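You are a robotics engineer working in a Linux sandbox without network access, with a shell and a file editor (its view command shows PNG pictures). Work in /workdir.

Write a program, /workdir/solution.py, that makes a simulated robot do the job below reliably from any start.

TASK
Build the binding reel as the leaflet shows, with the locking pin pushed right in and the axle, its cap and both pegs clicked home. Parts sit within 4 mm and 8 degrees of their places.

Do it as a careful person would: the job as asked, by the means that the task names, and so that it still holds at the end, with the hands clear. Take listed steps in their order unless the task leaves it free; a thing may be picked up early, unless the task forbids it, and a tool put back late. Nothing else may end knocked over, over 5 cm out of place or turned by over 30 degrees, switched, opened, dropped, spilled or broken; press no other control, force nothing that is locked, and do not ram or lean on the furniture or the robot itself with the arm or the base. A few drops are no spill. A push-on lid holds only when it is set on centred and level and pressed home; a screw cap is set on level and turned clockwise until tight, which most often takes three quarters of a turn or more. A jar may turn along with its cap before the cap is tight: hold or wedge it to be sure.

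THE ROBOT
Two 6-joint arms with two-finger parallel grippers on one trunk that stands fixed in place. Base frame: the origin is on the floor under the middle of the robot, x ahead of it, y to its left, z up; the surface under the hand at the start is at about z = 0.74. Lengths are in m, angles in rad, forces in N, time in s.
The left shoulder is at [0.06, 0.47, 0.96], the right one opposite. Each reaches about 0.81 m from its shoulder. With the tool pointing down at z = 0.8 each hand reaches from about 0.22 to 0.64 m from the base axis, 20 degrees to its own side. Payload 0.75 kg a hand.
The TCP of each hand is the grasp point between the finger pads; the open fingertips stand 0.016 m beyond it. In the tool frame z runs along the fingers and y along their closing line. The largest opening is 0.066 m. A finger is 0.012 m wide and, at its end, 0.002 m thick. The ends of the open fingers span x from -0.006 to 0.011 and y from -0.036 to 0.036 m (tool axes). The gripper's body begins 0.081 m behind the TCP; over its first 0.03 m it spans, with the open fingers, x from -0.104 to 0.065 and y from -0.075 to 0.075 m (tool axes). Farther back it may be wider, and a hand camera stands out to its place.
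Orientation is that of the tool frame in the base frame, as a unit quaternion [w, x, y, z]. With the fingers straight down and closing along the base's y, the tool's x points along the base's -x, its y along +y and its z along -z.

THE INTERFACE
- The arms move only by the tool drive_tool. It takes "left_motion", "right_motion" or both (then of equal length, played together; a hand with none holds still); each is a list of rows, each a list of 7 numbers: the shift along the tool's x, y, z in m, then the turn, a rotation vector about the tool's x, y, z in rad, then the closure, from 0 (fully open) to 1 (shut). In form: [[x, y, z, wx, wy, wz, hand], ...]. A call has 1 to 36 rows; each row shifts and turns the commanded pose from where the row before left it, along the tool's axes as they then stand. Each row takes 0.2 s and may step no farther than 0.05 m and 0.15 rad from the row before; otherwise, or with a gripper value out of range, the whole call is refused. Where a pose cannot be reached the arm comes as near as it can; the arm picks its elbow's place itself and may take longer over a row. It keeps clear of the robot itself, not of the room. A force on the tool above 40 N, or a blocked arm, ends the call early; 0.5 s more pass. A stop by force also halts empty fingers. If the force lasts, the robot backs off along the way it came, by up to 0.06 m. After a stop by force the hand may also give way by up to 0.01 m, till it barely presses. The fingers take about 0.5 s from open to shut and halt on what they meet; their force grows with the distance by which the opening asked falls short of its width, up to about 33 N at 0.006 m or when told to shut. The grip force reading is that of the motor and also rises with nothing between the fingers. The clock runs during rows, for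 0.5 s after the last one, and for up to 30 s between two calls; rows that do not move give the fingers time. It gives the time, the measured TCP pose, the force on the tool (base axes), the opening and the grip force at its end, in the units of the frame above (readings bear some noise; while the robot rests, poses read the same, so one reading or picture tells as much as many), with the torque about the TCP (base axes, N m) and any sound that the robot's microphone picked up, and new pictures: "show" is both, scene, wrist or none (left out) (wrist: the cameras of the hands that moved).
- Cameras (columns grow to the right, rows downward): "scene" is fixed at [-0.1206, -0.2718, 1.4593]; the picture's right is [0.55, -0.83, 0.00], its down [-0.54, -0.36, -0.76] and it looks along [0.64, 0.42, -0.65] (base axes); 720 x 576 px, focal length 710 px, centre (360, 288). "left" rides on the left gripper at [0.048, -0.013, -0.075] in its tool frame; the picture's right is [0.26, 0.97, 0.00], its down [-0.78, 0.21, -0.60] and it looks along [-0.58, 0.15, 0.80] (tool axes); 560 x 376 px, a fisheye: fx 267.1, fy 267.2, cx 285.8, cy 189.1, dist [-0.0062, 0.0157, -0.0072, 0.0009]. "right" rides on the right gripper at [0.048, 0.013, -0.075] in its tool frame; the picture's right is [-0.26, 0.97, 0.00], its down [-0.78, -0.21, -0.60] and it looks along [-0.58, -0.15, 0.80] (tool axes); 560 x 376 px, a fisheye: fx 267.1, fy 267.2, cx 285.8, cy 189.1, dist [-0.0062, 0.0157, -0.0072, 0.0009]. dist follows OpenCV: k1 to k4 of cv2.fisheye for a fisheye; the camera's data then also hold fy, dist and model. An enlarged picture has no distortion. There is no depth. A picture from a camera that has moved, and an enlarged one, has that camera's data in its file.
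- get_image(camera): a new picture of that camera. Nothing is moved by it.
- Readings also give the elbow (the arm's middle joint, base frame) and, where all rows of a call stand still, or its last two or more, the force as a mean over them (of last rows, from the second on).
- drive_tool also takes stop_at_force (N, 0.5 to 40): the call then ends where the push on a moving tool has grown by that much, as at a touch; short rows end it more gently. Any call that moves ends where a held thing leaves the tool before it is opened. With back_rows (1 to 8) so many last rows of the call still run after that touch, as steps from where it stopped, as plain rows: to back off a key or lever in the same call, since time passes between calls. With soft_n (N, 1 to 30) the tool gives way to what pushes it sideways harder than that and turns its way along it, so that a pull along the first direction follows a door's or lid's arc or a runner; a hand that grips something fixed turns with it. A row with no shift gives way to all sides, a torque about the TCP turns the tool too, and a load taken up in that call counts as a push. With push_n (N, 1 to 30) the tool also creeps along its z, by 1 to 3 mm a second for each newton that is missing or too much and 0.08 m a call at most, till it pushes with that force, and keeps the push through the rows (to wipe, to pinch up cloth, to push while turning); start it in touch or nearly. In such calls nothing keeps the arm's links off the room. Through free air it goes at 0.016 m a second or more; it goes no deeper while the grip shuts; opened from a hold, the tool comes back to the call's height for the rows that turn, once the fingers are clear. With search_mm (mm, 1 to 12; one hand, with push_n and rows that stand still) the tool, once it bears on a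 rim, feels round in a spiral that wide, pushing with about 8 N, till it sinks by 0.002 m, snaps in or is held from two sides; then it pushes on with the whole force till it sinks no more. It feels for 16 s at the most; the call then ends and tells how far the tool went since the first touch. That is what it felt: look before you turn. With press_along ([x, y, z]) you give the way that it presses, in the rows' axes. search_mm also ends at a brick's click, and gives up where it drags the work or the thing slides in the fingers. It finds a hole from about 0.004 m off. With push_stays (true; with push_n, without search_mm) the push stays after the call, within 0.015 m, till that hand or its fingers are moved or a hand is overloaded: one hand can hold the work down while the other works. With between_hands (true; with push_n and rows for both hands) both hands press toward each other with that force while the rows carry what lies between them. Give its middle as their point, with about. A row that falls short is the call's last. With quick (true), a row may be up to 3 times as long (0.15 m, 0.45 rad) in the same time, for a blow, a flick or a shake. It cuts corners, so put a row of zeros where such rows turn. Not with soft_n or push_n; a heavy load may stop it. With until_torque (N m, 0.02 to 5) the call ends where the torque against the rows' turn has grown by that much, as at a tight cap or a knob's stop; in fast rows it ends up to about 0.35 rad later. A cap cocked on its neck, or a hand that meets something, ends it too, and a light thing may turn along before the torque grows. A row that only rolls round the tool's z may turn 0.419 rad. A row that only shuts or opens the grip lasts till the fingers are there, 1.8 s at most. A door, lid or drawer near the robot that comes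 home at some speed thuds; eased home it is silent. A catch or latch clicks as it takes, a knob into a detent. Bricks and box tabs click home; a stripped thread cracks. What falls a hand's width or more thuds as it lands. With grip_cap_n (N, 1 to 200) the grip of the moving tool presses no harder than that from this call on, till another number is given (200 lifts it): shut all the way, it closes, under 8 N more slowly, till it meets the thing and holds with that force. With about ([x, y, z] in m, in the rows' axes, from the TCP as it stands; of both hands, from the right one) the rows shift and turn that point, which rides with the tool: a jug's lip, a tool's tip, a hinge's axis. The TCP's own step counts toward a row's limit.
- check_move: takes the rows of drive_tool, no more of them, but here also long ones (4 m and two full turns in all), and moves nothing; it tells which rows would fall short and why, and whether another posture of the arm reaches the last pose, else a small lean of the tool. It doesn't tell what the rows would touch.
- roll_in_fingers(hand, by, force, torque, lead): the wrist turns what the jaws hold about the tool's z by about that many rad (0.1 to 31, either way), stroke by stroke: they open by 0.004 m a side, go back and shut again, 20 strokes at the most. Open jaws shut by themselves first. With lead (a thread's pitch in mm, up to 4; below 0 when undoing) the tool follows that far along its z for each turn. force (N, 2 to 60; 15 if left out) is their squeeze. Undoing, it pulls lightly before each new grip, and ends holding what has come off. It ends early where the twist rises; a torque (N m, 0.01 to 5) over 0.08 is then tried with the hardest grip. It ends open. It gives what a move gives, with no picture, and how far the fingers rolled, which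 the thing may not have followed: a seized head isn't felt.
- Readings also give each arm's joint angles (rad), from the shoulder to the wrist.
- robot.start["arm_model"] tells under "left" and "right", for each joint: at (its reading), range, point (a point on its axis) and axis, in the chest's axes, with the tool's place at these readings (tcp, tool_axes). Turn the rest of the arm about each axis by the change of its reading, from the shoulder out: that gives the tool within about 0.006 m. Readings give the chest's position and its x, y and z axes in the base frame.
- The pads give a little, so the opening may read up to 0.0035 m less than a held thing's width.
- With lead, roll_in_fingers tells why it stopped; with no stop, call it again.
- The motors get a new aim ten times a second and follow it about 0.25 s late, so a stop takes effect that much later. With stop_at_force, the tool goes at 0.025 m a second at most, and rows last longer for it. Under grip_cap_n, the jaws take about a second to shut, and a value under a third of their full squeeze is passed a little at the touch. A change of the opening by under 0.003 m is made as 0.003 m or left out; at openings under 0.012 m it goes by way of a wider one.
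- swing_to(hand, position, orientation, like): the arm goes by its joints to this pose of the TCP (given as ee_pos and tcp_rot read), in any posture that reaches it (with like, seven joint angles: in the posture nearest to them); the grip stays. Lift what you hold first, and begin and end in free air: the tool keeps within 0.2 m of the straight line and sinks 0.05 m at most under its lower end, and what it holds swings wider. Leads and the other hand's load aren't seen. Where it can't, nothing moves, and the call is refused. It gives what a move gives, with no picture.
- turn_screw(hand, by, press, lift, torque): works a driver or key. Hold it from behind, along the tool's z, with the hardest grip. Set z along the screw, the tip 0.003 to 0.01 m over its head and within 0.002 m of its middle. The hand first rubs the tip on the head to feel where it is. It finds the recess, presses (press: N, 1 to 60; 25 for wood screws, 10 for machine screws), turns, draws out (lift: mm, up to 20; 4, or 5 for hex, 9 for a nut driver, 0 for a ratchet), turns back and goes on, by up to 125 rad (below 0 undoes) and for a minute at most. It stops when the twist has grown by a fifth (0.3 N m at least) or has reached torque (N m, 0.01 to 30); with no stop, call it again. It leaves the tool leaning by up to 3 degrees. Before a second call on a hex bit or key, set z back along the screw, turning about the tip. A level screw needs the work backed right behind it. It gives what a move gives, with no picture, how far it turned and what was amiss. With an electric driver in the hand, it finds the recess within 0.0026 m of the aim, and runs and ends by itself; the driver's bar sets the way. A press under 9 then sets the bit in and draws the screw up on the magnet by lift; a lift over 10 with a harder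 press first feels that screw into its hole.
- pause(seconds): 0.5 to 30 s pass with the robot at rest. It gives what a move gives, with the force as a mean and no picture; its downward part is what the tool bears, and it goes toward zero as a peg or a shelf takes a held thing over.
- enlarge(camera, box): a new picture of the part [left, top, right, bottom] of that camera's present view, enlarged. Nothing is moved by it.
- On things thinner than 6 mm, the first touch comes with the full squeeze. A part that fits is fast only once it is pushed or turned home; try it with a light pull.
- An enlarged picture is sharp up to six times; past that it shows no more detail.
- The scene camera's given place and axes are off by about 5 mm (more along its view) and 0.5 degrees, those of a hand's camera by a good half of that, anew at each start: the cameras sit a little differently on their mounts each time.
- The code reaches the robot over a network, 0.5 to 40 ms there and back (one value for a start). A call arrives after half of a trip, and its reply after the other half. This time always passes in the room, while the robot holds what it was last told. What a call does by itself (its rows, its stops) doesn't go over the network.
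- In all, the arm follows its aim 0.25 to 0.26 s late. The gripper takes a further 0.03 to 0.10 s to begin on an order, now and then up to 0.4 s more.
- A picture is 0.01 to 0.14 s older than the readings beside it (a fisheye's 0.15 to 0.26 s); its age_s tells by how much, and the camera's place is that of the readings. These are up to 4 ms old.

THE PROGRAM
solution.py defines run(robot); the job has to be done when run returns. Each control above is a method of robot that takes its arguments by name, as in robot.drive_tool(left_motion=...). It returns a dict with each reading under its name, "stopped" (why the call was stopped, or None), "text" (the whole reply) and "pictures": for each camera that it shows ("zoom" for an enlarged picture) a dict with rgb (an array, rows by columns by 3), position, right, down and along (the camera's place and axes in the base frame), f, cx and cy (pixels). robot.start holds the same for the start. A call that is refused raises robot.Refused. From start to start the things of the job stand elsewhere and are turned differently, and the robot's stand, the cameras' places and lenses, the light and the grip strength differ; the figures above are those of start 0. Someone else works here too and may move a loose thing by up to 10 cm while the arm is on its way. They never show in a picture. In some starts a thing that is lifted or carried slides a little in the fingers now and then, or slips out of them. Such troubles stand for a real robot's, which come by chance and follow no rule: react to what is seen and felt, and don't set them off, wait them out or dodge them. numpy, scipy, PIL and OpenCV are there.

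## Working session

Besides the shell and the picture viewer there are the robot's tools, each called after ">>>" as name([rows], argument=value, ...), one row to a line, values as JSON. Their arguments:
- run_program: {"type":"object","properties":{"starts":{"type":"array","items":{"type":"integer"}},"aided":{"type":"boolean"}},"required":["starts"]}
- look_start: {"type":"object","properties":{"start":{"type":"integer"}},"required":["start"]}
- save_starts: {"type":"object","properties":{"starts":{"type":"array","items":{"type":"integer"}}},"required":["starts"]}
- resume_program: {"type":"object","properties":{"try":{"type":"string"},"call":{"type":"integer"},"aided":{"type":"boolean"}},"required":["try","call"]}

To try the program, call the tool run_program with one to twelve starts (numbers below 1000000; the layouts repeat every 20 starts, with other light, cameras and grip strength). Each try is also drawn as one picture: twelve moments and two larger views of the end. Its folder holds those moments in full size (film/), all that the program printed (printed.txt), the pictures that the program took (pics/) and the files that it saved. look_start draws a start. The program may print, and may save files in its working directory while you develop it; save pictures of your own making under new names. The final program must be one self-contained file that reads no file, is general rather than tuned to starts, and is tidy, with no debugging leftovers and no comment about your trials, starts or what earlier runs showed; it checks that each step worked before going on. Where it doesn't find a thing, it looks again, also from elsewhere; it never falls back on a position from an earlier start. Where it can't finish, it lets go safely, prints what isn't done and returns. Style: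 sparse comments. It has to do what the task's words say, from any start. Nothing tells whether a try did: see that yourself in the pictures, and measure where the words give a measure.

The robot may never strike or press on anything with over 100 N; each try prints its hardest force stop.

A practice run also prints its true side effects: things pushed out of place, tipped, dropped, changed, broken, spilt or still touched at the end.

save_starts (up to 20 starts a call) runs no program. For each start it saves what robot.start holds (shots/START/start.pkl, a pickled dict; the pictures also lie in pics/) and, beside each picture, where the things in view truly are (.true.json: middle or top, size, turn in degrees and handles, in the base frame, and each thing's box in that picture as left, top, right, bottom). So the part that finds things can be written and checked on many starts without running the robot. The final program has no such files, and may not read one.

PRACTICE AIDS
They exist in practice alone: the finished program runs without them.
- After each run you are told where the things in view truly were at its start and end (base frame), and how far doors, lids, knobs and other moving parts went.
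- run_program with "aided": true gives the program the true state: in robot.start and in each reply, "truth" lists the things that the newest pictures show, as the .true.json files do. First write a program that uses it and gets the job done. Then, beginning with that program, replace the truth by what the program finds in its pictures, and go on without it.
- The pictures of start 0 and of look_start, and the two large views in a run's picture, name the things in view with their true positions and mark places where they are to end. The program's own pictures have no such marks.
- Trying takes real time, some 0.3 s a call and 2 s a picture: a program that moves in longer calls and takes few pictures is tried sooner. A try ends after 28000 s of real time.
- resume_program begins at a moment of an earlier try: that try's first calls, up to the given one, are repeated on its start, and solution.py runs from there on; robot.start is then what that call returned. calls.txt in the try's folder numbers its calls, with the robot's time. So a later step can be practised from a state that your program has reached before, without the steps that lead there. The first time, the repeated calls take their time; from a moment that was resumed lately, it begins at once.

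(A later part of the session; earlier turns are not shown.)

```bash
cd /workdir; cut -c1-200 runs/029_start29/trace.txt | head -150; cat runs/029_start29/printed.txt | tail -3
```

```text
 #335 l: base 0.92/313 0.9mm 0.3d; post 0.93/226 1.5mm 1.7d; axle 0.82/311 1.3mm 1.3d
fetch spacer left 0.33 [-0.  0. -1.]
 #342 l: green tray 0.63/100 1.7mm 0.3d; green tray 0.58/93 2.1mm 0.4d; spacer 0.75/609 2.4mm 0.4d
  trim 0.7357160241262185
  gap 0.0248 off [-0.27  0.02 -0.23  0.04  0.68 -0.13]
 #354 l: spacer 0.75/699 0.6mm 0.1d
  in hand [ 0.13 -0.19 -0.3   0.05  0.74  0.11]
place spacer 0.49 [-0.01 -0.64 -0.77]
 #358 l: post 0.78/152 2.0mm 0.5d; axle 0.78/265 0.3mm 0.6d; spacer 0.79/670 0.2mm 0.1d
 #362 s: post 0.94/53 0.2mm 0.3d; axle -; spacer -
 #365 l: post 0.83/157 1.0mm 0.3d; axle 0.79/277 0.8mm 0.1d; spacer 0.81/627 0.2mm 0.0d
 #369 r: post -; axle 0.85/171 1.4mm 0.5d; spacer 0.75/387 0.2mm 0.3d
 #372 s: post 0.98/51 0.2mm 0.2d; axle -; spacer -
 #375 l: post 0.77/149 0.8mm 0.2d; axle 0.78/267 0.7mm 0.0d; spacer 0.81/624 0.1mm 0.4d
  miss [ 0.42 -1.91  4.58] [-0.13 -0.41 -0.31] ['right', 'left']
  trim 0.46918252159756013
  press 81.5 0.5 off [ 0.08 -0.37 80.37] F [-1.   -1.39  2.8 ] 
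  press 75.5 1.5 off [-1.84  0.13 71.8 ] F [-1.34 -0.72  2.28] 
 #381 l: post 0.93/175 1.3mm 0.3d; axle 0.85/201 0.5mm 0.1d; spacer 0.82/597 0.2mm 0.1d
  engaged [-1.52  0.   72.04]
  press 67.0 1.5 off [-1.98  0.27 63.68] F [-1.49 -0.07  3.37] 
  press 58.7 1.5 off [-0.92 -0.01 55.17] F [-0.54 -1.78  2.61] 
  press 50.2 1.5 off [-1.28 -0.5  46.98] F [-0.28 -0.31  4.2 ] 
  press 42.0 1.5 off [-0.75 -0.3  39.84] F [-0.22 -0.75  3.31] 
  press 34.8 1.5 off [-1.02 -0.04 31.37] F [-1.32 -0.48  3.98] 
  press 26.4 1.5 off [-0.92 -0.1  23.24] F [-1.66 -0.72  4.07] 
  press 18.2 1.5 off [-0.88  0.62 15.38] F [-1.25 -1.19  3.49] 
  press 10.4 1.5 off [-0.8   0.23  7.68] F [-0.77 -1.21  4.2 ] 
  press 2.7 1.5 off [-0.91  0.12  1.34] F [-0.64 -0.79  3.2 ] 
  press -1.7 3 off [-0.88  0.26 -2.97] F [-1.18 -1.14  6.39] 
 #397 l: post 0.66/277 2.3mm 0.6d; axle 0.88/170 0.8mm 0.9d; spacer 0.74/597 1.8mm 0.4d
 #400 s: post 0.54/98 2.1mm 0.6d; post 0.58/100 0.7mm 1.8d; post 0.58/94 1.0mm 6.8d; axle 0.83/171 0.7mm 0.3d; spacer 0.81/173 0.3mm 0.5d
  proud 1.7024937493641603 [0.27 0.06 1.7  0.25 0.6  0.  ] ['left', 'scene'] False
  TRUE spacer age 0 [ 4.5 -0.  -1. ] tilt 91 base [0.393, 0.188, 0.766] 180.0
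== spa call 400 t 503.0 real 249 cpu 10
fetch plain disc left 0.7 [ 0.64 -0.01 -0.77]
 #406 l: green tray 0.52/166 1.3mm 0.2d; green tray 0.53/162 2.0mm 0.3d; green tray 0.59/165 5.1mm 0.3d; plain disc 0.47/431 1.1mm 0.2d; plain disc 0.47/431 1.1mm 0.2d; plain disc 0.47/431 1.1mm 0.2d
  trim 0.8841949309838492
  gap 0.0072 off [0.84 0.14 0.07 0.03 0.29 0.14]
 #413 l: plain disc 0.45/386 1.4mm 1.1d; plain disc 0.45/391 1.4mm 1.3d; plain disc 0.46/396 1.3mm 1.3d
  in hand [-0.74  0.79  0.   -0.   -0.01  0.29]
place plain disc 0.84 [ 0.    0.01 -1.  ]
 #417 l: post 0.84/189 1.8mm 0.6d; axle 0.75/116 1.4mm 0.5d; plain disc 0.54/434 1.6mm 1.3d; plain disc 0.54/435 1.6mm 1.4d; plain disc 0.54/435 1.6mm 1.5d
 #421 s: post 0.93/335 0.4mm 0.1d; axle 0.87/138 0.2mm 0.0d; plain disc 0.78/481 0.5mm 0.3d
 #424 l: post 0.84/179 0.5mm 0.3d; axle 0.68/99 0.2mm 0.1d; plain disc 0.54/441 0.2mm 0.1d; plain disc 0.55/441 0.2mm 0.2d; plain disc 0.49/406 15.7mm 7.8d
  miss [0.99 0.25 3.79] [-0.04  0.65  0.13] ['scene', 'left']
  trim 0.8513708914406858
  press 65.5 0.5 off [-0.18 -0.77 63.55] F [ 2.81 -1.3   3.63] 
  press 59.5 1.5 off [-0.74 -1.43 56.04] F [ 3.36 -1.62  2.63] 
 #439 l: post 0.92/185 1.0mm 0.4d; axle 0.67/121 0.7mm 0.0d; plain disc 0.53/415 0.0mm 0.0d; plain disc 0.53/414 0.0mm 0.0d; plain disc 0.43/343 15.8mm 7.7d
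  engaged [-0.78 -1.2  56.9 ]
  press 51.9 1.5 off [-0.57 -2.17 48.55] F [ 3.11 -1.31  2.33] 
  press 43.6 1.5 off [-0.33 -1.71 40.49] F [ 3.59 -0.65  2.85] 
  press 35.5 1.5 off [-1.12 -1.36 32.94] F [ 2.37 -1.54  3.22] 
  press 27.9 1.5 off [ 0.45 -1.07 23.87] F [ 3.01 -2.31  3.32] 
  press 18.9 1.5 off [ 0.41 -1.79 15.46] F [ 1.69 -1.07  4.01] 
  press 10.5 1.5 off [-0.31 -1.68  6.13] F [ 2.84 -0.89  4.14] 
  press 1.1 1.5 off [-0.23 -1.35 -1.07] F [ 2.49 -1.7   3.72] 
  press -4.1 3 off [-1.04 -0.29 -4.32] F [ 2.8  -3.    7.81] 
 #453 l: post 0.75/348 1.2mm 0.3d; axle 0.88/223 0.4mm 0.6d; plain disc 0.78/424 0.7mm 0.6d
 #456 s: post 0.74/291 1.2mm 0.7d; axle 0.86/166 0.5mm 0.2d; plain disc 0.85/603 1.4mm 0.5d
  proud 0.19093198546493023 [ 0.57 -0.07  0.19 -0.5   0.55 -0.  ] ['left', 'scene'] False
  TRUE plain disc age 0 [ 3.5 -0.  -1. ] tilt 91 base [0.393, 0.188, 0.766] 180.0
== pla call 456 t 570.2 real 387 cpu 18
fetch roll right 0.22 [ 0.64 -0.01 -0.77]
 #463 r: green tray 0.74/233 1.0mm 0.3d; roll 0.61/242 0.4mm 0.2d; roll 0.59/239 0.4mm 0.6d
  trim 1.194514802514752
  gap 0.0313 off [-0.49  0.46  0.11  0.37  0.2  -0.87]
 #475 r: roll 0.62/257 1.1mm 1.0d; roll 0.62/256 1.1mm 1.0d
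  in hand [ 0.64  0.73 -0.19 -0.07  0.8  -0.37]
place roll 0.2 [-0.01  0.94 -0.35]
 #479 r: post 0.82/17 0.7mm 0.2d; axle 0.85/206 2.8mm 0.5d; roll 0.61/231 0.4mm 0.5d; roll 0.61/231 0.4mm 0.6d
 #483 s: post -; axle -; roll 0.76/394 1.0mm 0.9d
 #486 r: post 0.94/26 0.8mm 0.2d; axle 0.96/168 1.7mm 0.2d; roll 0.64/272 0.5mm 0.6d; roll 0.61/264 1.1mm 1.1d
 #490 l: post 0.79/123 2.1mm 1.1d; axle 0.88/217 0.4mm 0.2d; roll 0.70/399 0.3mm 0.6d
 #493 s: post 0.75/191 0.6mm 0.3d; axle 0.88/108 0.0mm 0.0d; roll 0.70/217 0.8mm 0.9d
 #496 r: post 0.94/27 0.2mm 0.2d; axle 0.83/156 0.8mm 0.0d; roll 0.61/263 0.7mm 0.3d; roll 0.60/262 0.7mm 0.7d
  miss [-0.91  0.39  2.4 ] [ 0.27 -0.11  0.43] ['left', 'scene', 'right']
  trim 0.5632692393315536
  press 57.5 0.5 off [-1.3  -0.71 55.86] F [-3.03 -3.09  3.26] 
  press 51.5 1.5 off [-2.32 -1.87 45.54] F [-3.04 -2.78  3.66] 
 #502 r: post 0.86/47 1.0mm 0.5d; axle 0.85/102 0.4mm 0.5d; roll 0.58/260 0.2mm 0.2d; roll 0.58/260 0.2mm 0.2d
  engaged [-2.04 -0.83 45.45]
  press 40.4 1.5 off [-1.8  -0.74 34.76] F [-1.94 -2.58  2.96] 
  press 29.8 1.5 off [-1.86 -0.42 23.91] F [-3.66 -3.43  3.65] 
  press 20.0 1.5 off [-1.69 -0.57 14.82] F [-2.14 -2.05  4.57] 
 #511 r: post 0.57/99 3.9mm 0.7d; post 0.55/98 2.4mm 1.4d; axle 0.59/61 2.8mm 1.0d; axle 0.58/61 2.7mm 0.9d; roll 0.71/275 2.0mm 0.7d
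 #514 s: post 0.78/275 2.4mm 1.0d; axle 0.80/72 0.6mm 0.8d; roll 0.76/386 0.5mm 0.6d
  proud 16.55051996890048 [ 0.2   0.15 16.55 -0.21  0.56  0.  ] ['right', 'scene'] False
  TRUE roll age 0 [18.5 -0.  -2. ] tilt 91 base [0.393, 0.188, 0.766] 180.0
== rol call 514 t 639.0 real 513 cpu 28
fetch crank disc right 0.54 [ 0.34 -0.01 -0.94]
 #520 r: green tray 0.59/291 3.0mm 0.5d; green tray 0.62/301 3.3mm 0.6d; crank disc 0.73/559 1.5mm 0.1d
  trim 0.5583928102719984
  gap 0.0076 off [ 0.57  0.62 -0.39 -0.42 -0.12 -0.01]
   #527 drive_tool ['stopped in row 6 (right hand): the held thing left the tool; the commanded pose is now the measured one'] stopped in row 6 (right hand): the held thing left the tool; the commande
  File "solution.py", line 802, in follow
    raise Trouble(f"the {self.hand} arm was stopped: {reply['stopped']}")
<run_path>.Trouble: the right arm was stopped: stopped in row 6 (right hand): the held thing left the tool; the commanded pose is now the measured one
```

```bash
cd /workdir; ls; wc -l src/*.py exp/*.py; cat build.sh
```

```text
__pycache__
build.sh
exp
pics
runs
shots
solution.py
src
start0
tmp
   131 src/arm.py
    16 src/colours.py
    69 src/eyes.py
   207 src/fitting.py
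   161 src/job.py
   140 src/kin.py
   134 src/parts.py
   210 src/plan.py
   133 src/shapes.py
   125 src/slide.py
   190 src/vision.py
   118 src/world.py
    38 exp/common.py
   130 exp/dev.py
    32 exp/e1.py
    16 exp/e2.py
    36 exp/e3.py
    14 exp/e4.py
    28 exp/e5.py
    21 exp/e6.py
    35 exp/e7.py
    12 exp/e8.py
    12 exp/e9.py
    25 exp/f1.py
    14 exp/f2.py
    24 exp/f3.py
    20 exp/g1.py
    25 exp/g2.py
    32 exp/g3.py
    20 exp/g4.py
    16 exp/g5.py
    14 exp/g6.py
  2198 total
#!/bin/bash
# usage: build.sh [extra dev files...]
cd /workdir
f=""; for m in kin shapes colours vision parts world arm eyes find plan slide fitting job; do [ -f src/$m.py ] && f="$f src/$m.py"; done
cat $f "$@" > solution.py && python3 -m py_compile solution.py
```

```bash
cd /workdir; cat src/job.py src/fitting.py
```

```text
ON_TABLE = doubt((8, 8, 0.3), (0.1, 0.1, 3))


def level(T):
    return flat(T[0, 3], T[1, 3], TABLE, yaw_of(T))


def distance(A, B):
    return np.linalg.norm(apart(A, B) * (1, 1, 1, 0.12, 0.12, 0.12))


class Job:
    def __init__(self, robot):
        self.robot, self.world = robot, World(robot.start)
        self.eyes = Eyes(robot, self.world)
        self.arms = {hand: Arm(robot, self.world, hand) for hand in SIDE}

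    def rest_joints(self, hand):
        return self.world.joints_for(hand, aim((0.3, 0.47 * SIDE[hand] - 0.05, 1.04), -Z, Y))

    def travel(self, hand, q):
        """Move through free air; if there is no direct way, the other arm makes room and this one goes by its rest."""
        other = OTHER[hand]
        for mover, goal in ((None, None), (other, self.rest_joints(other)), (hand, self.rest_joints(hand))):
            path = mover and Room(self.world, mover).route(goal)
            if path:
                self.arms[mover].follow(path)
            free = Room(self.world, hand, skip=SHAPES).clearance(q, 0.04, -0.02) > 0.02 or mover
            path = free and Room(self.world, hand).route(q)
            if path:
                return self.arms[hand].follow(path)
        raise Trouble(f"no free way for the {hand} arm")

    def go(self, hand, T):
        self.travel(hand, self.arms[hand].joints(T))

    def park(self, hand):
        if np.abs(self.arms[hand].q - self.rest_joints(hand)).max() > 0.1:
            self.travel(hand, self.rest_joints(hand))

    def spot(self, name):
        return at(self.world.pose(name), SHAPES[name].middle), SHAPES[name].radius * 1.1 + 0.008

    def inspect(self, hand, name, distance, also=(), spots=()):
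        path = plan_view(self.world, hand, self.spot(name)[0], distance, [name], lambda sight: -sight[2])
        if path:
            self.arms[hand].follow(path)
        return self.eyes.look(hand, [name, *also], spots)

    def slide_base(self):
        """Push the base round with the fingertips, to where both hands can work on it."""
        world = self.world
        for _ in range(24):
            goal, B = base_station(world), world.pose("base")
            rooms = {hand: Room(world, hand) for hand in SIDE}
            print("base off", apart(B, goal)[[0, 1, 5]] * MM[[0, 1, 5]], round(station_rating(rooms, B), 2), round(station_rating(rooms, goal), 2))
            if (distance(B, goal) < 0.035 and abs(wrap(yaw_of(B) - 3.02)) < 0.25
                    and station_rating(rooms, B) > min(station_rating(rooms, goal) - 0.12, 0.7)):
                return
            shove, hand, poses = plan_shove(world, goal)
            self.shove(self.arms[hand], shove, poses)
        raise Trouble("the base won't go where both hands reach it")

    def shove(self, arm, shove, poses):
        world, B = self.world, self.world.pose("base")
        arm.grip(0)
        self.go(arm.hand, raised(poses[0], 0.05))
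        world.loosen("base", doubt((1, 1, 0), (0, 0, 0.5)))
        if not self.eyes.look(arm.hand, ["base"]):
            return self.search("base")
        poses = [level(world.pose("base")) @ inv(level(B)) @ T for T in poses]
        place, yaw = planar(world.pose("base"))
        arm.line(poses[0])
        arm.line(poses[1], 0.3)
        drag = BASE_DRAG / np.hypot(1, (np.conj(shove.point) * shove.force).imag / BASE_RADIUS)
        aims = []
        for T, t in zip(poses[1:], np.linspace(0, 1, 5)):
            force = spatial(drag * shove.force * np.exp(1j * shoved(place, yaw, shove, t)[1]), -1.5)
            q = arm.joints(T)
            aims.append(q + SAG + SLACK * np.clip((arm.joints(poses[-1]) - arm.q) / 0.01, -1, 1) + arm.give(force, TIP))
        arm.drive(aims, pace=0.3)
        print("  shove", arm.hand, np.round(shove, 3), poses[0][:3, 2], "end", apart(arm.pose @ pose(TIP), poses[-1] @ pose(TIP))[:3] * 1000, self.robot.last[arm.hand + "_contact_force"])
        arm.line(pose(-0.01 * unit(force)) @ arm.pose)
        arm.line(raised(arm.pose, 0.06))
        place, yaw = shoved(place, yaw, shove)
        world.put("base", None, flat(place.real, place.imag, TABLE, yaw), doubt((7, 7, 0.3), (0.1, 0.1, 4)))
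        if "base" not in self.eyes.look(arm.hand, ["base", *OWNER]):
            self.search("base")
        print("  miss", step_of(flat(place.real, place.imag, TABLE, yaw), world.pose("base"))[[0, 1, 5]] * MM[[0, 1, 5]], "of", np.degrees(wrap(yaw - yaw_of(B))).round())

    def look_at(self, camera, name, spot=None):
        """Look at a part together with what carries or takes it; gives the names of those that were seen."""
        host = PARTS[name].host
        names = ([PARTS[host].host] if host != "base" else []) + [host, name]
        return self.eyes.look(camera, names, [spot or self.spot(name)])

    def check_grip(self, hand, name):
        if not -0.005 < self.world.gap[hand] - HOLDS[name].width < 0.003:
            raise Trouble(f"the {name} isn't in the fingers")

    def fetch(self, name):
        world, hold = self.world, HOLDS[name]
        score, (hand, grasp) = plan_pick(world, name)
        print("fetch", name, hand, round(score, 2), (world.pose(name) @ grasp)[:3, 2])
        arm = self.arms[hand]
        self.park(OTHER[hand])
        arm.grip(hold.width + 0.022)
        self.go(hand, world.pose(name) @ grasp @ along(-standoff(name, grasp)))
        self.eyes.look(hand, [PARTS[name].tray, name], [self.spot(name)])
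        T = world.pose(name) @ grasp
        arm.line(T @ along(-0.004), 0.3)
        print("  trim", arm.trim(T, TIP, 0.001, tries=6) * 1000)
        arm.grip(0)
        print("  gap", arm.gap, "off", step_of(T, arm.pose) * MM)
        self.check_grip(hand, name)
        world.attach(name, hand)
        tips = grasp @ pose(TIP)
        world.loosen(name, carried(doubt((1.5, 3, 1.5), (4, 3, 4)), tips))
        centred = np.linalg.inv(carried(doubt((50, 0.4, 50), (1.5, 50, 1.5)), tips))
        world.observe(hand, name, Fit(inv(grasp), centred, np.zeros(6), 1, 0))
        arm.line(raised(arm.pose, 0.05), 0.3)
        self.eyes.look(hand, [name], [self.spot(name)])
        print("  in hand", step_of(inv(grasp), world.local[name]) * MM)
        return hand

    def hold_down(self, hand, target):
        """Press the base on the table with shut fingertips, so that it stands a push from the side."""
        arm = self.arms[hand]
        score, T = plan_hold_down(self.world, hand, target)
        print("hold down", score, at(inv(self.world.pose("base")) @ T, TIP), T[:3, 2])
        arm.grip(0)
        path = score > 0 and Room(self.world, hand).route(arm.joints(raised(T, 0.03)))
        if not path:
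            raise Trouble("no room to hold the base down")
        arm.follow(path)
        arm.line(raised(T, 0.003), 0.3)
        r = arm.press([(raised(T, -0.002), -Z * force) for force in (3, 10, 17)], TIP)
        print("  holding", r[hand + "_contact_force"], apart(arm.pose, T) * MM)
        return arm

    def assume(self, name, proud):
        """Take it that a part is on the line to its seat, that far out."""
        part = PARTS[name]
        self.world.put(name, part.host, place_on_host(name, part.place) @ along(proud), doubt((0.4, 0.4, 2), (1, 1, 0.5)))
        self.world.shake("base", part.host, *["post"] * (part.host == "axle"))

    def proud(self, name):
        """How far a part stands out from its seat."""
        return (inv(place_on_host(name, PARTS[name].place)) @ self.world.local[name])[2, 3]

    def mount(self, name):
        fitting = Fitting(self, self.fetch(name), name)
        clicked = fitting.run()
        for _ in range(3):
            seen = [camera for camera in (fitting.hand, "scene") if name in self.look_at(camera, name)]
            print("  proud", self.proud(name) * 1000, step_of(place_on_host(name, PARTS[name].place), self.world.local[name]) * MM, seen, clicked)
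            if clicked or name == "roll" or (name not in CLICKS and self.proud(name) < 0.002):
                return
            clicked = Push(self, name).run()


CLICKS = "axle", "cap", "first peg", "second peg"


def place_on_host(name, place):
    host = PARTS[name].host
    return place if host == "base" else inv(PARTS[host].place) @ place


class Thrust:
    """One hand moving a part along the line that leads to its seat."""

    def __init__(self, job, hand, name, place):
        self.job, self.world, self.arm, self.hand, self.name = job, job.world, job.arms[hand], hand, name
        self.part, self.local = PARTS[name], place_on_host(name, place)

    @property
    def seat(self):
        return self.world.pose(self.part.host) @ self.local

    @property
    def off(self):
        """Where the point that bears the force is from its last place, in the seat's axes."""
        return at(inv(self.seat) @ self.arm.pose, self.point) - at(self.grasp, self.point)

    def tool(self, P):
        return self.seat @ P @ self.grasp

    def press(self, steps):
        """Take the part through (pose, force along its way) steps."""
        reply = self.arm.press([(self.tool(P), -self.seat[:3, 2] * force) for P, force in steps], self.point)
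        print("  press", round(steps[-1][0][2, 3] * 1000, 1), steps[-1][1], "off", self.off * 1000, "F", reply[self.hand + "_contact_force"] @ self.seat[:3, :3], "W" * (len(steps) > 5))

    def advance(self, depth):
        """Go on to that distance from the seat in light steps; tells whether the part got there."""
        stuck = 0
        while (before := self.off[2]) > depth + 0.0015:
            if stuck > 3:
                return False
            if stuck:
                self.press(self.coax(before - 0.002, stuck))
            else:
                self.press([(along(max(before - 0.005, depth)), 1.5)])
            stuck = 0 if before - self.off[2] > 0.0012 else stuck + 1
        return True

    def click(self, count):
        """Press ever harder till more than `count` clicks have been heard; tells whether they were."""
        if self.world.clicks > count:
            return True
        helper = self.part.host != "base" and self.job.hold_down(OTHER[self.hand], self.seat[:3, 3])
        for force in (4, 7, 9, 11, 13, 16, 19, 22):
            self.press([(along(self.off[2] - 0.0015), force)])
            if self.world.clicks > count or self.off[2] < -0.012:
                break
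        self.arm.relax()
        if helper:
            helper.relax()
            helper.line(raised(helper.pose, 0.04))
        return self.world.clicks > count


class Push(Thrust):
    """Shut fingertips pushing a part the rest of its way."""

    point = TIP

    def __init__(self, job, name):
        place = job.world.pose(PARTS[name].host) @ place_on_host(name, PARTS[name].place)
        score, (hand, self.grasp) = plan_push(job.world, name, place)
        print("push", name, hand, round(score, 2), (place @ self.grasp)[:3, 2])
        if score <= 0:
            raise Trouble(f"no room to push the {name} home")
        super().__init__(job, hand, name, PARTS[name].place)

    def coax(self, depth, level):
        return [(along(depth), 1.5 + 1.2 * level)]

    def run(self):
        job, count = self.job, self.world.clicks
        self.arm.grip(0)
        job.go(self.hand, self.tool(along(job.proud(self.name) + 0.03)))
        job.look_at(self.hand, self.name)
        self.arm.trim(self.tool(along(job.proud(self.name) + 0.005)), TIP, 0.001, self.seat[:3, 2])
        self.advance(-0.002)
        clicked = self.name in CLICKS and self.click(count)
        job.assume(self.name, max(self.off[2], 0))
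        self.arm.line(self.tool(along(self.off[2] + 0.035)), 0.3)
        return clicked


class Fitting(Thrust):
    """One hand putting the part that it holds into its place."""

    def __init__(self, job, hand, name):
        score, place = plan_place(job.world, hand, name, inv(job.world.local[name]))
        print("place", name, round(score, 2), (job.world.pose("base") @ place @ inv(job.world.local[name]))[:3, 2])
        if score <= 0:
            raise Trouble(f"no room to put the {name} in")
        super().__init__(job, hand, name, place)
        self.nose, self.cameras = Z * SHAPES[name].corners[:, 2].min(), ["scene", hand]

    @property
    def grasp(self):
        return inv(self.world.local[self.name])

    @property
    def point(self):
        return at(self.world.local[self.name], self.nose)

    @property
    def mouth(self):
        return at(self.seat, self.nose + Z * self.part.stroke)

    def look(self, cameras):
        """The cameras that saw both the part and what takes it."""
        self.job.check_grip(self.hand, self.name)
        self.world.shake(self.name)
        middle = (self.mouth + at(self.world.pose(self.name), self.nose)) / 2
        radius = max(0.035, np.abs(SHAPES[self.name].corners[:, :2]).max() * 1.25)
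        return [camera for camera in cameras
                if {self.name, self.part.host} <= self.job.look_at(camera, self.name, (middle, radius))]

    def coax(self, depth, level):
        circle = 0.001 * (level + 0.3) * np.exp(1j * np.linspace(0, 2 * np.pi, 9))
        return [(pose(p), 1.5 + 0.5 * level) for p in spatial(np.r_[circle, 0], depth)]

    def entry(self, height):
        """The part's pose before its hole. The post's foot has no lead-in, so it goes in by one corner."""
        return self.cornered(0.0022, height, 1) if self.name == "post" else along(self.part.stroke + height)

    def cornered(self, inset, height, lean):
        corner = np.array([0.012, 0.02, 0])
        tilt = rot(np.array([-0.065, 0.11, 0]) * lean)
        return pose(corner + (-inset, -inset, self.part.stroke + height), tilt) @ pose(-corner)

    def call_helper(self):
        """Bring the other hand's camera to where it sees what this hand's camera can't."""
        other, axis = OTHER[self.hand], self.seat[:3, 2]
        first = unit(self.mouth - self.world.pose(self.hand + " camera")[:3, 3])
        blind = unit(first - axis * (first @ axis))
        path = plan_view(self.world, other, self.mouth, 0.17, [self.name, self.part.host],
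                         lambda sight: 0.1 + np.linalg.norm(np.cross(sight, blind)) ** 2)
        if path:
            self.job.arms[other].follow(path)
            self.cameras = [other, "scene", self.hand]

    def line_up(self):
        for _ in range(4):
            seen = self.look(self.cameras)
            if len(seen) < 2 and len(self.cameras) < 3:
                self.call_helper()
                seen = self.look(self.cameras)
            if not seen:
                return False
            miss = self.off - at(self.entry(0.003), self.nose) + self.nose
            print("  miss", miss * 1000, step_of(self.seat @ self.entry(0), self.world.pose(self.name))[3:] * 57.3, seen)
            if np.hypot(*miss[:2]) < 0.001 and abs(miss[2]) < 0.002:
                break
            left = self.arm.trim(self.tool(self.entry(0.003)), self.point, 0.0006, self.seat[:3, 2])
            print("  trim", left * 1000)
            if np.linalg.norm(miss) < 0.008 and left < 0.001:
                break
        return True

    def engage(self):
        """Lead the part a little way into its hole; tells whether it went."""
        stroke = self.part.stroke
        if self.name == "post":
            self.press([(self.cornered(0.0022, -0.002, 1), 0.5)])
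            self.press([(self.cornered(-0.003, -0.004, 1), 1.5)])
            self.press([(self.cornered(-0.002, -0.006, 0.6), 2), (self.cornered(-0.001, -0.009, 0.2), 2)])
        else:
            self.press([(along(stroke), 0), (along(stroke - 0.002), 0.5)])
        if not self.advance(stroke - 0.008):
            return False
        self.look([self.hand])
        print("  engaged", self.off * 1000)
        return self.off[2] < stroke - 0.003 and np.hypot(*self.off[:2]) < 0.005

    def release(self):
        arm, back = self.arm, standoff(self.name, self.grasp)
        depth = max(self.off[2], 0)
        arm.relax()
        arm.grip(HOLDS[self.name].width + 0.008)
        self.job.assume(self.name, depth)
        arm.line(arm.pose @ along(-back), 0.3)

    def run(self):
        """Put the part in and let go of it; tells whether it clicked."""
        job, count, short = self.job, self.world.clicks, SHORT.get(self.name, 0)
        job.go(self.hand, self.tool(self.entry(0.03)))
        self.look([self.hand])
        for attempt in range(5):
            self.arm.line(self.tool(self.entry(0.007)), 0.3)
            if attempt == 1:
                self.call_helper()
            if self.line_up() and self.engage() and (self.advance(short) or self.off[2] < short + 0.005):
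                break
        else:
            raise Trouble(f"the {self.name} won't go in")
        if not short:
            self.press([(along(self.off[2] - 0.003), 3)])
        clicked = self.name in CLICKS and self.click(count)
        self.release()
        return clicked
```

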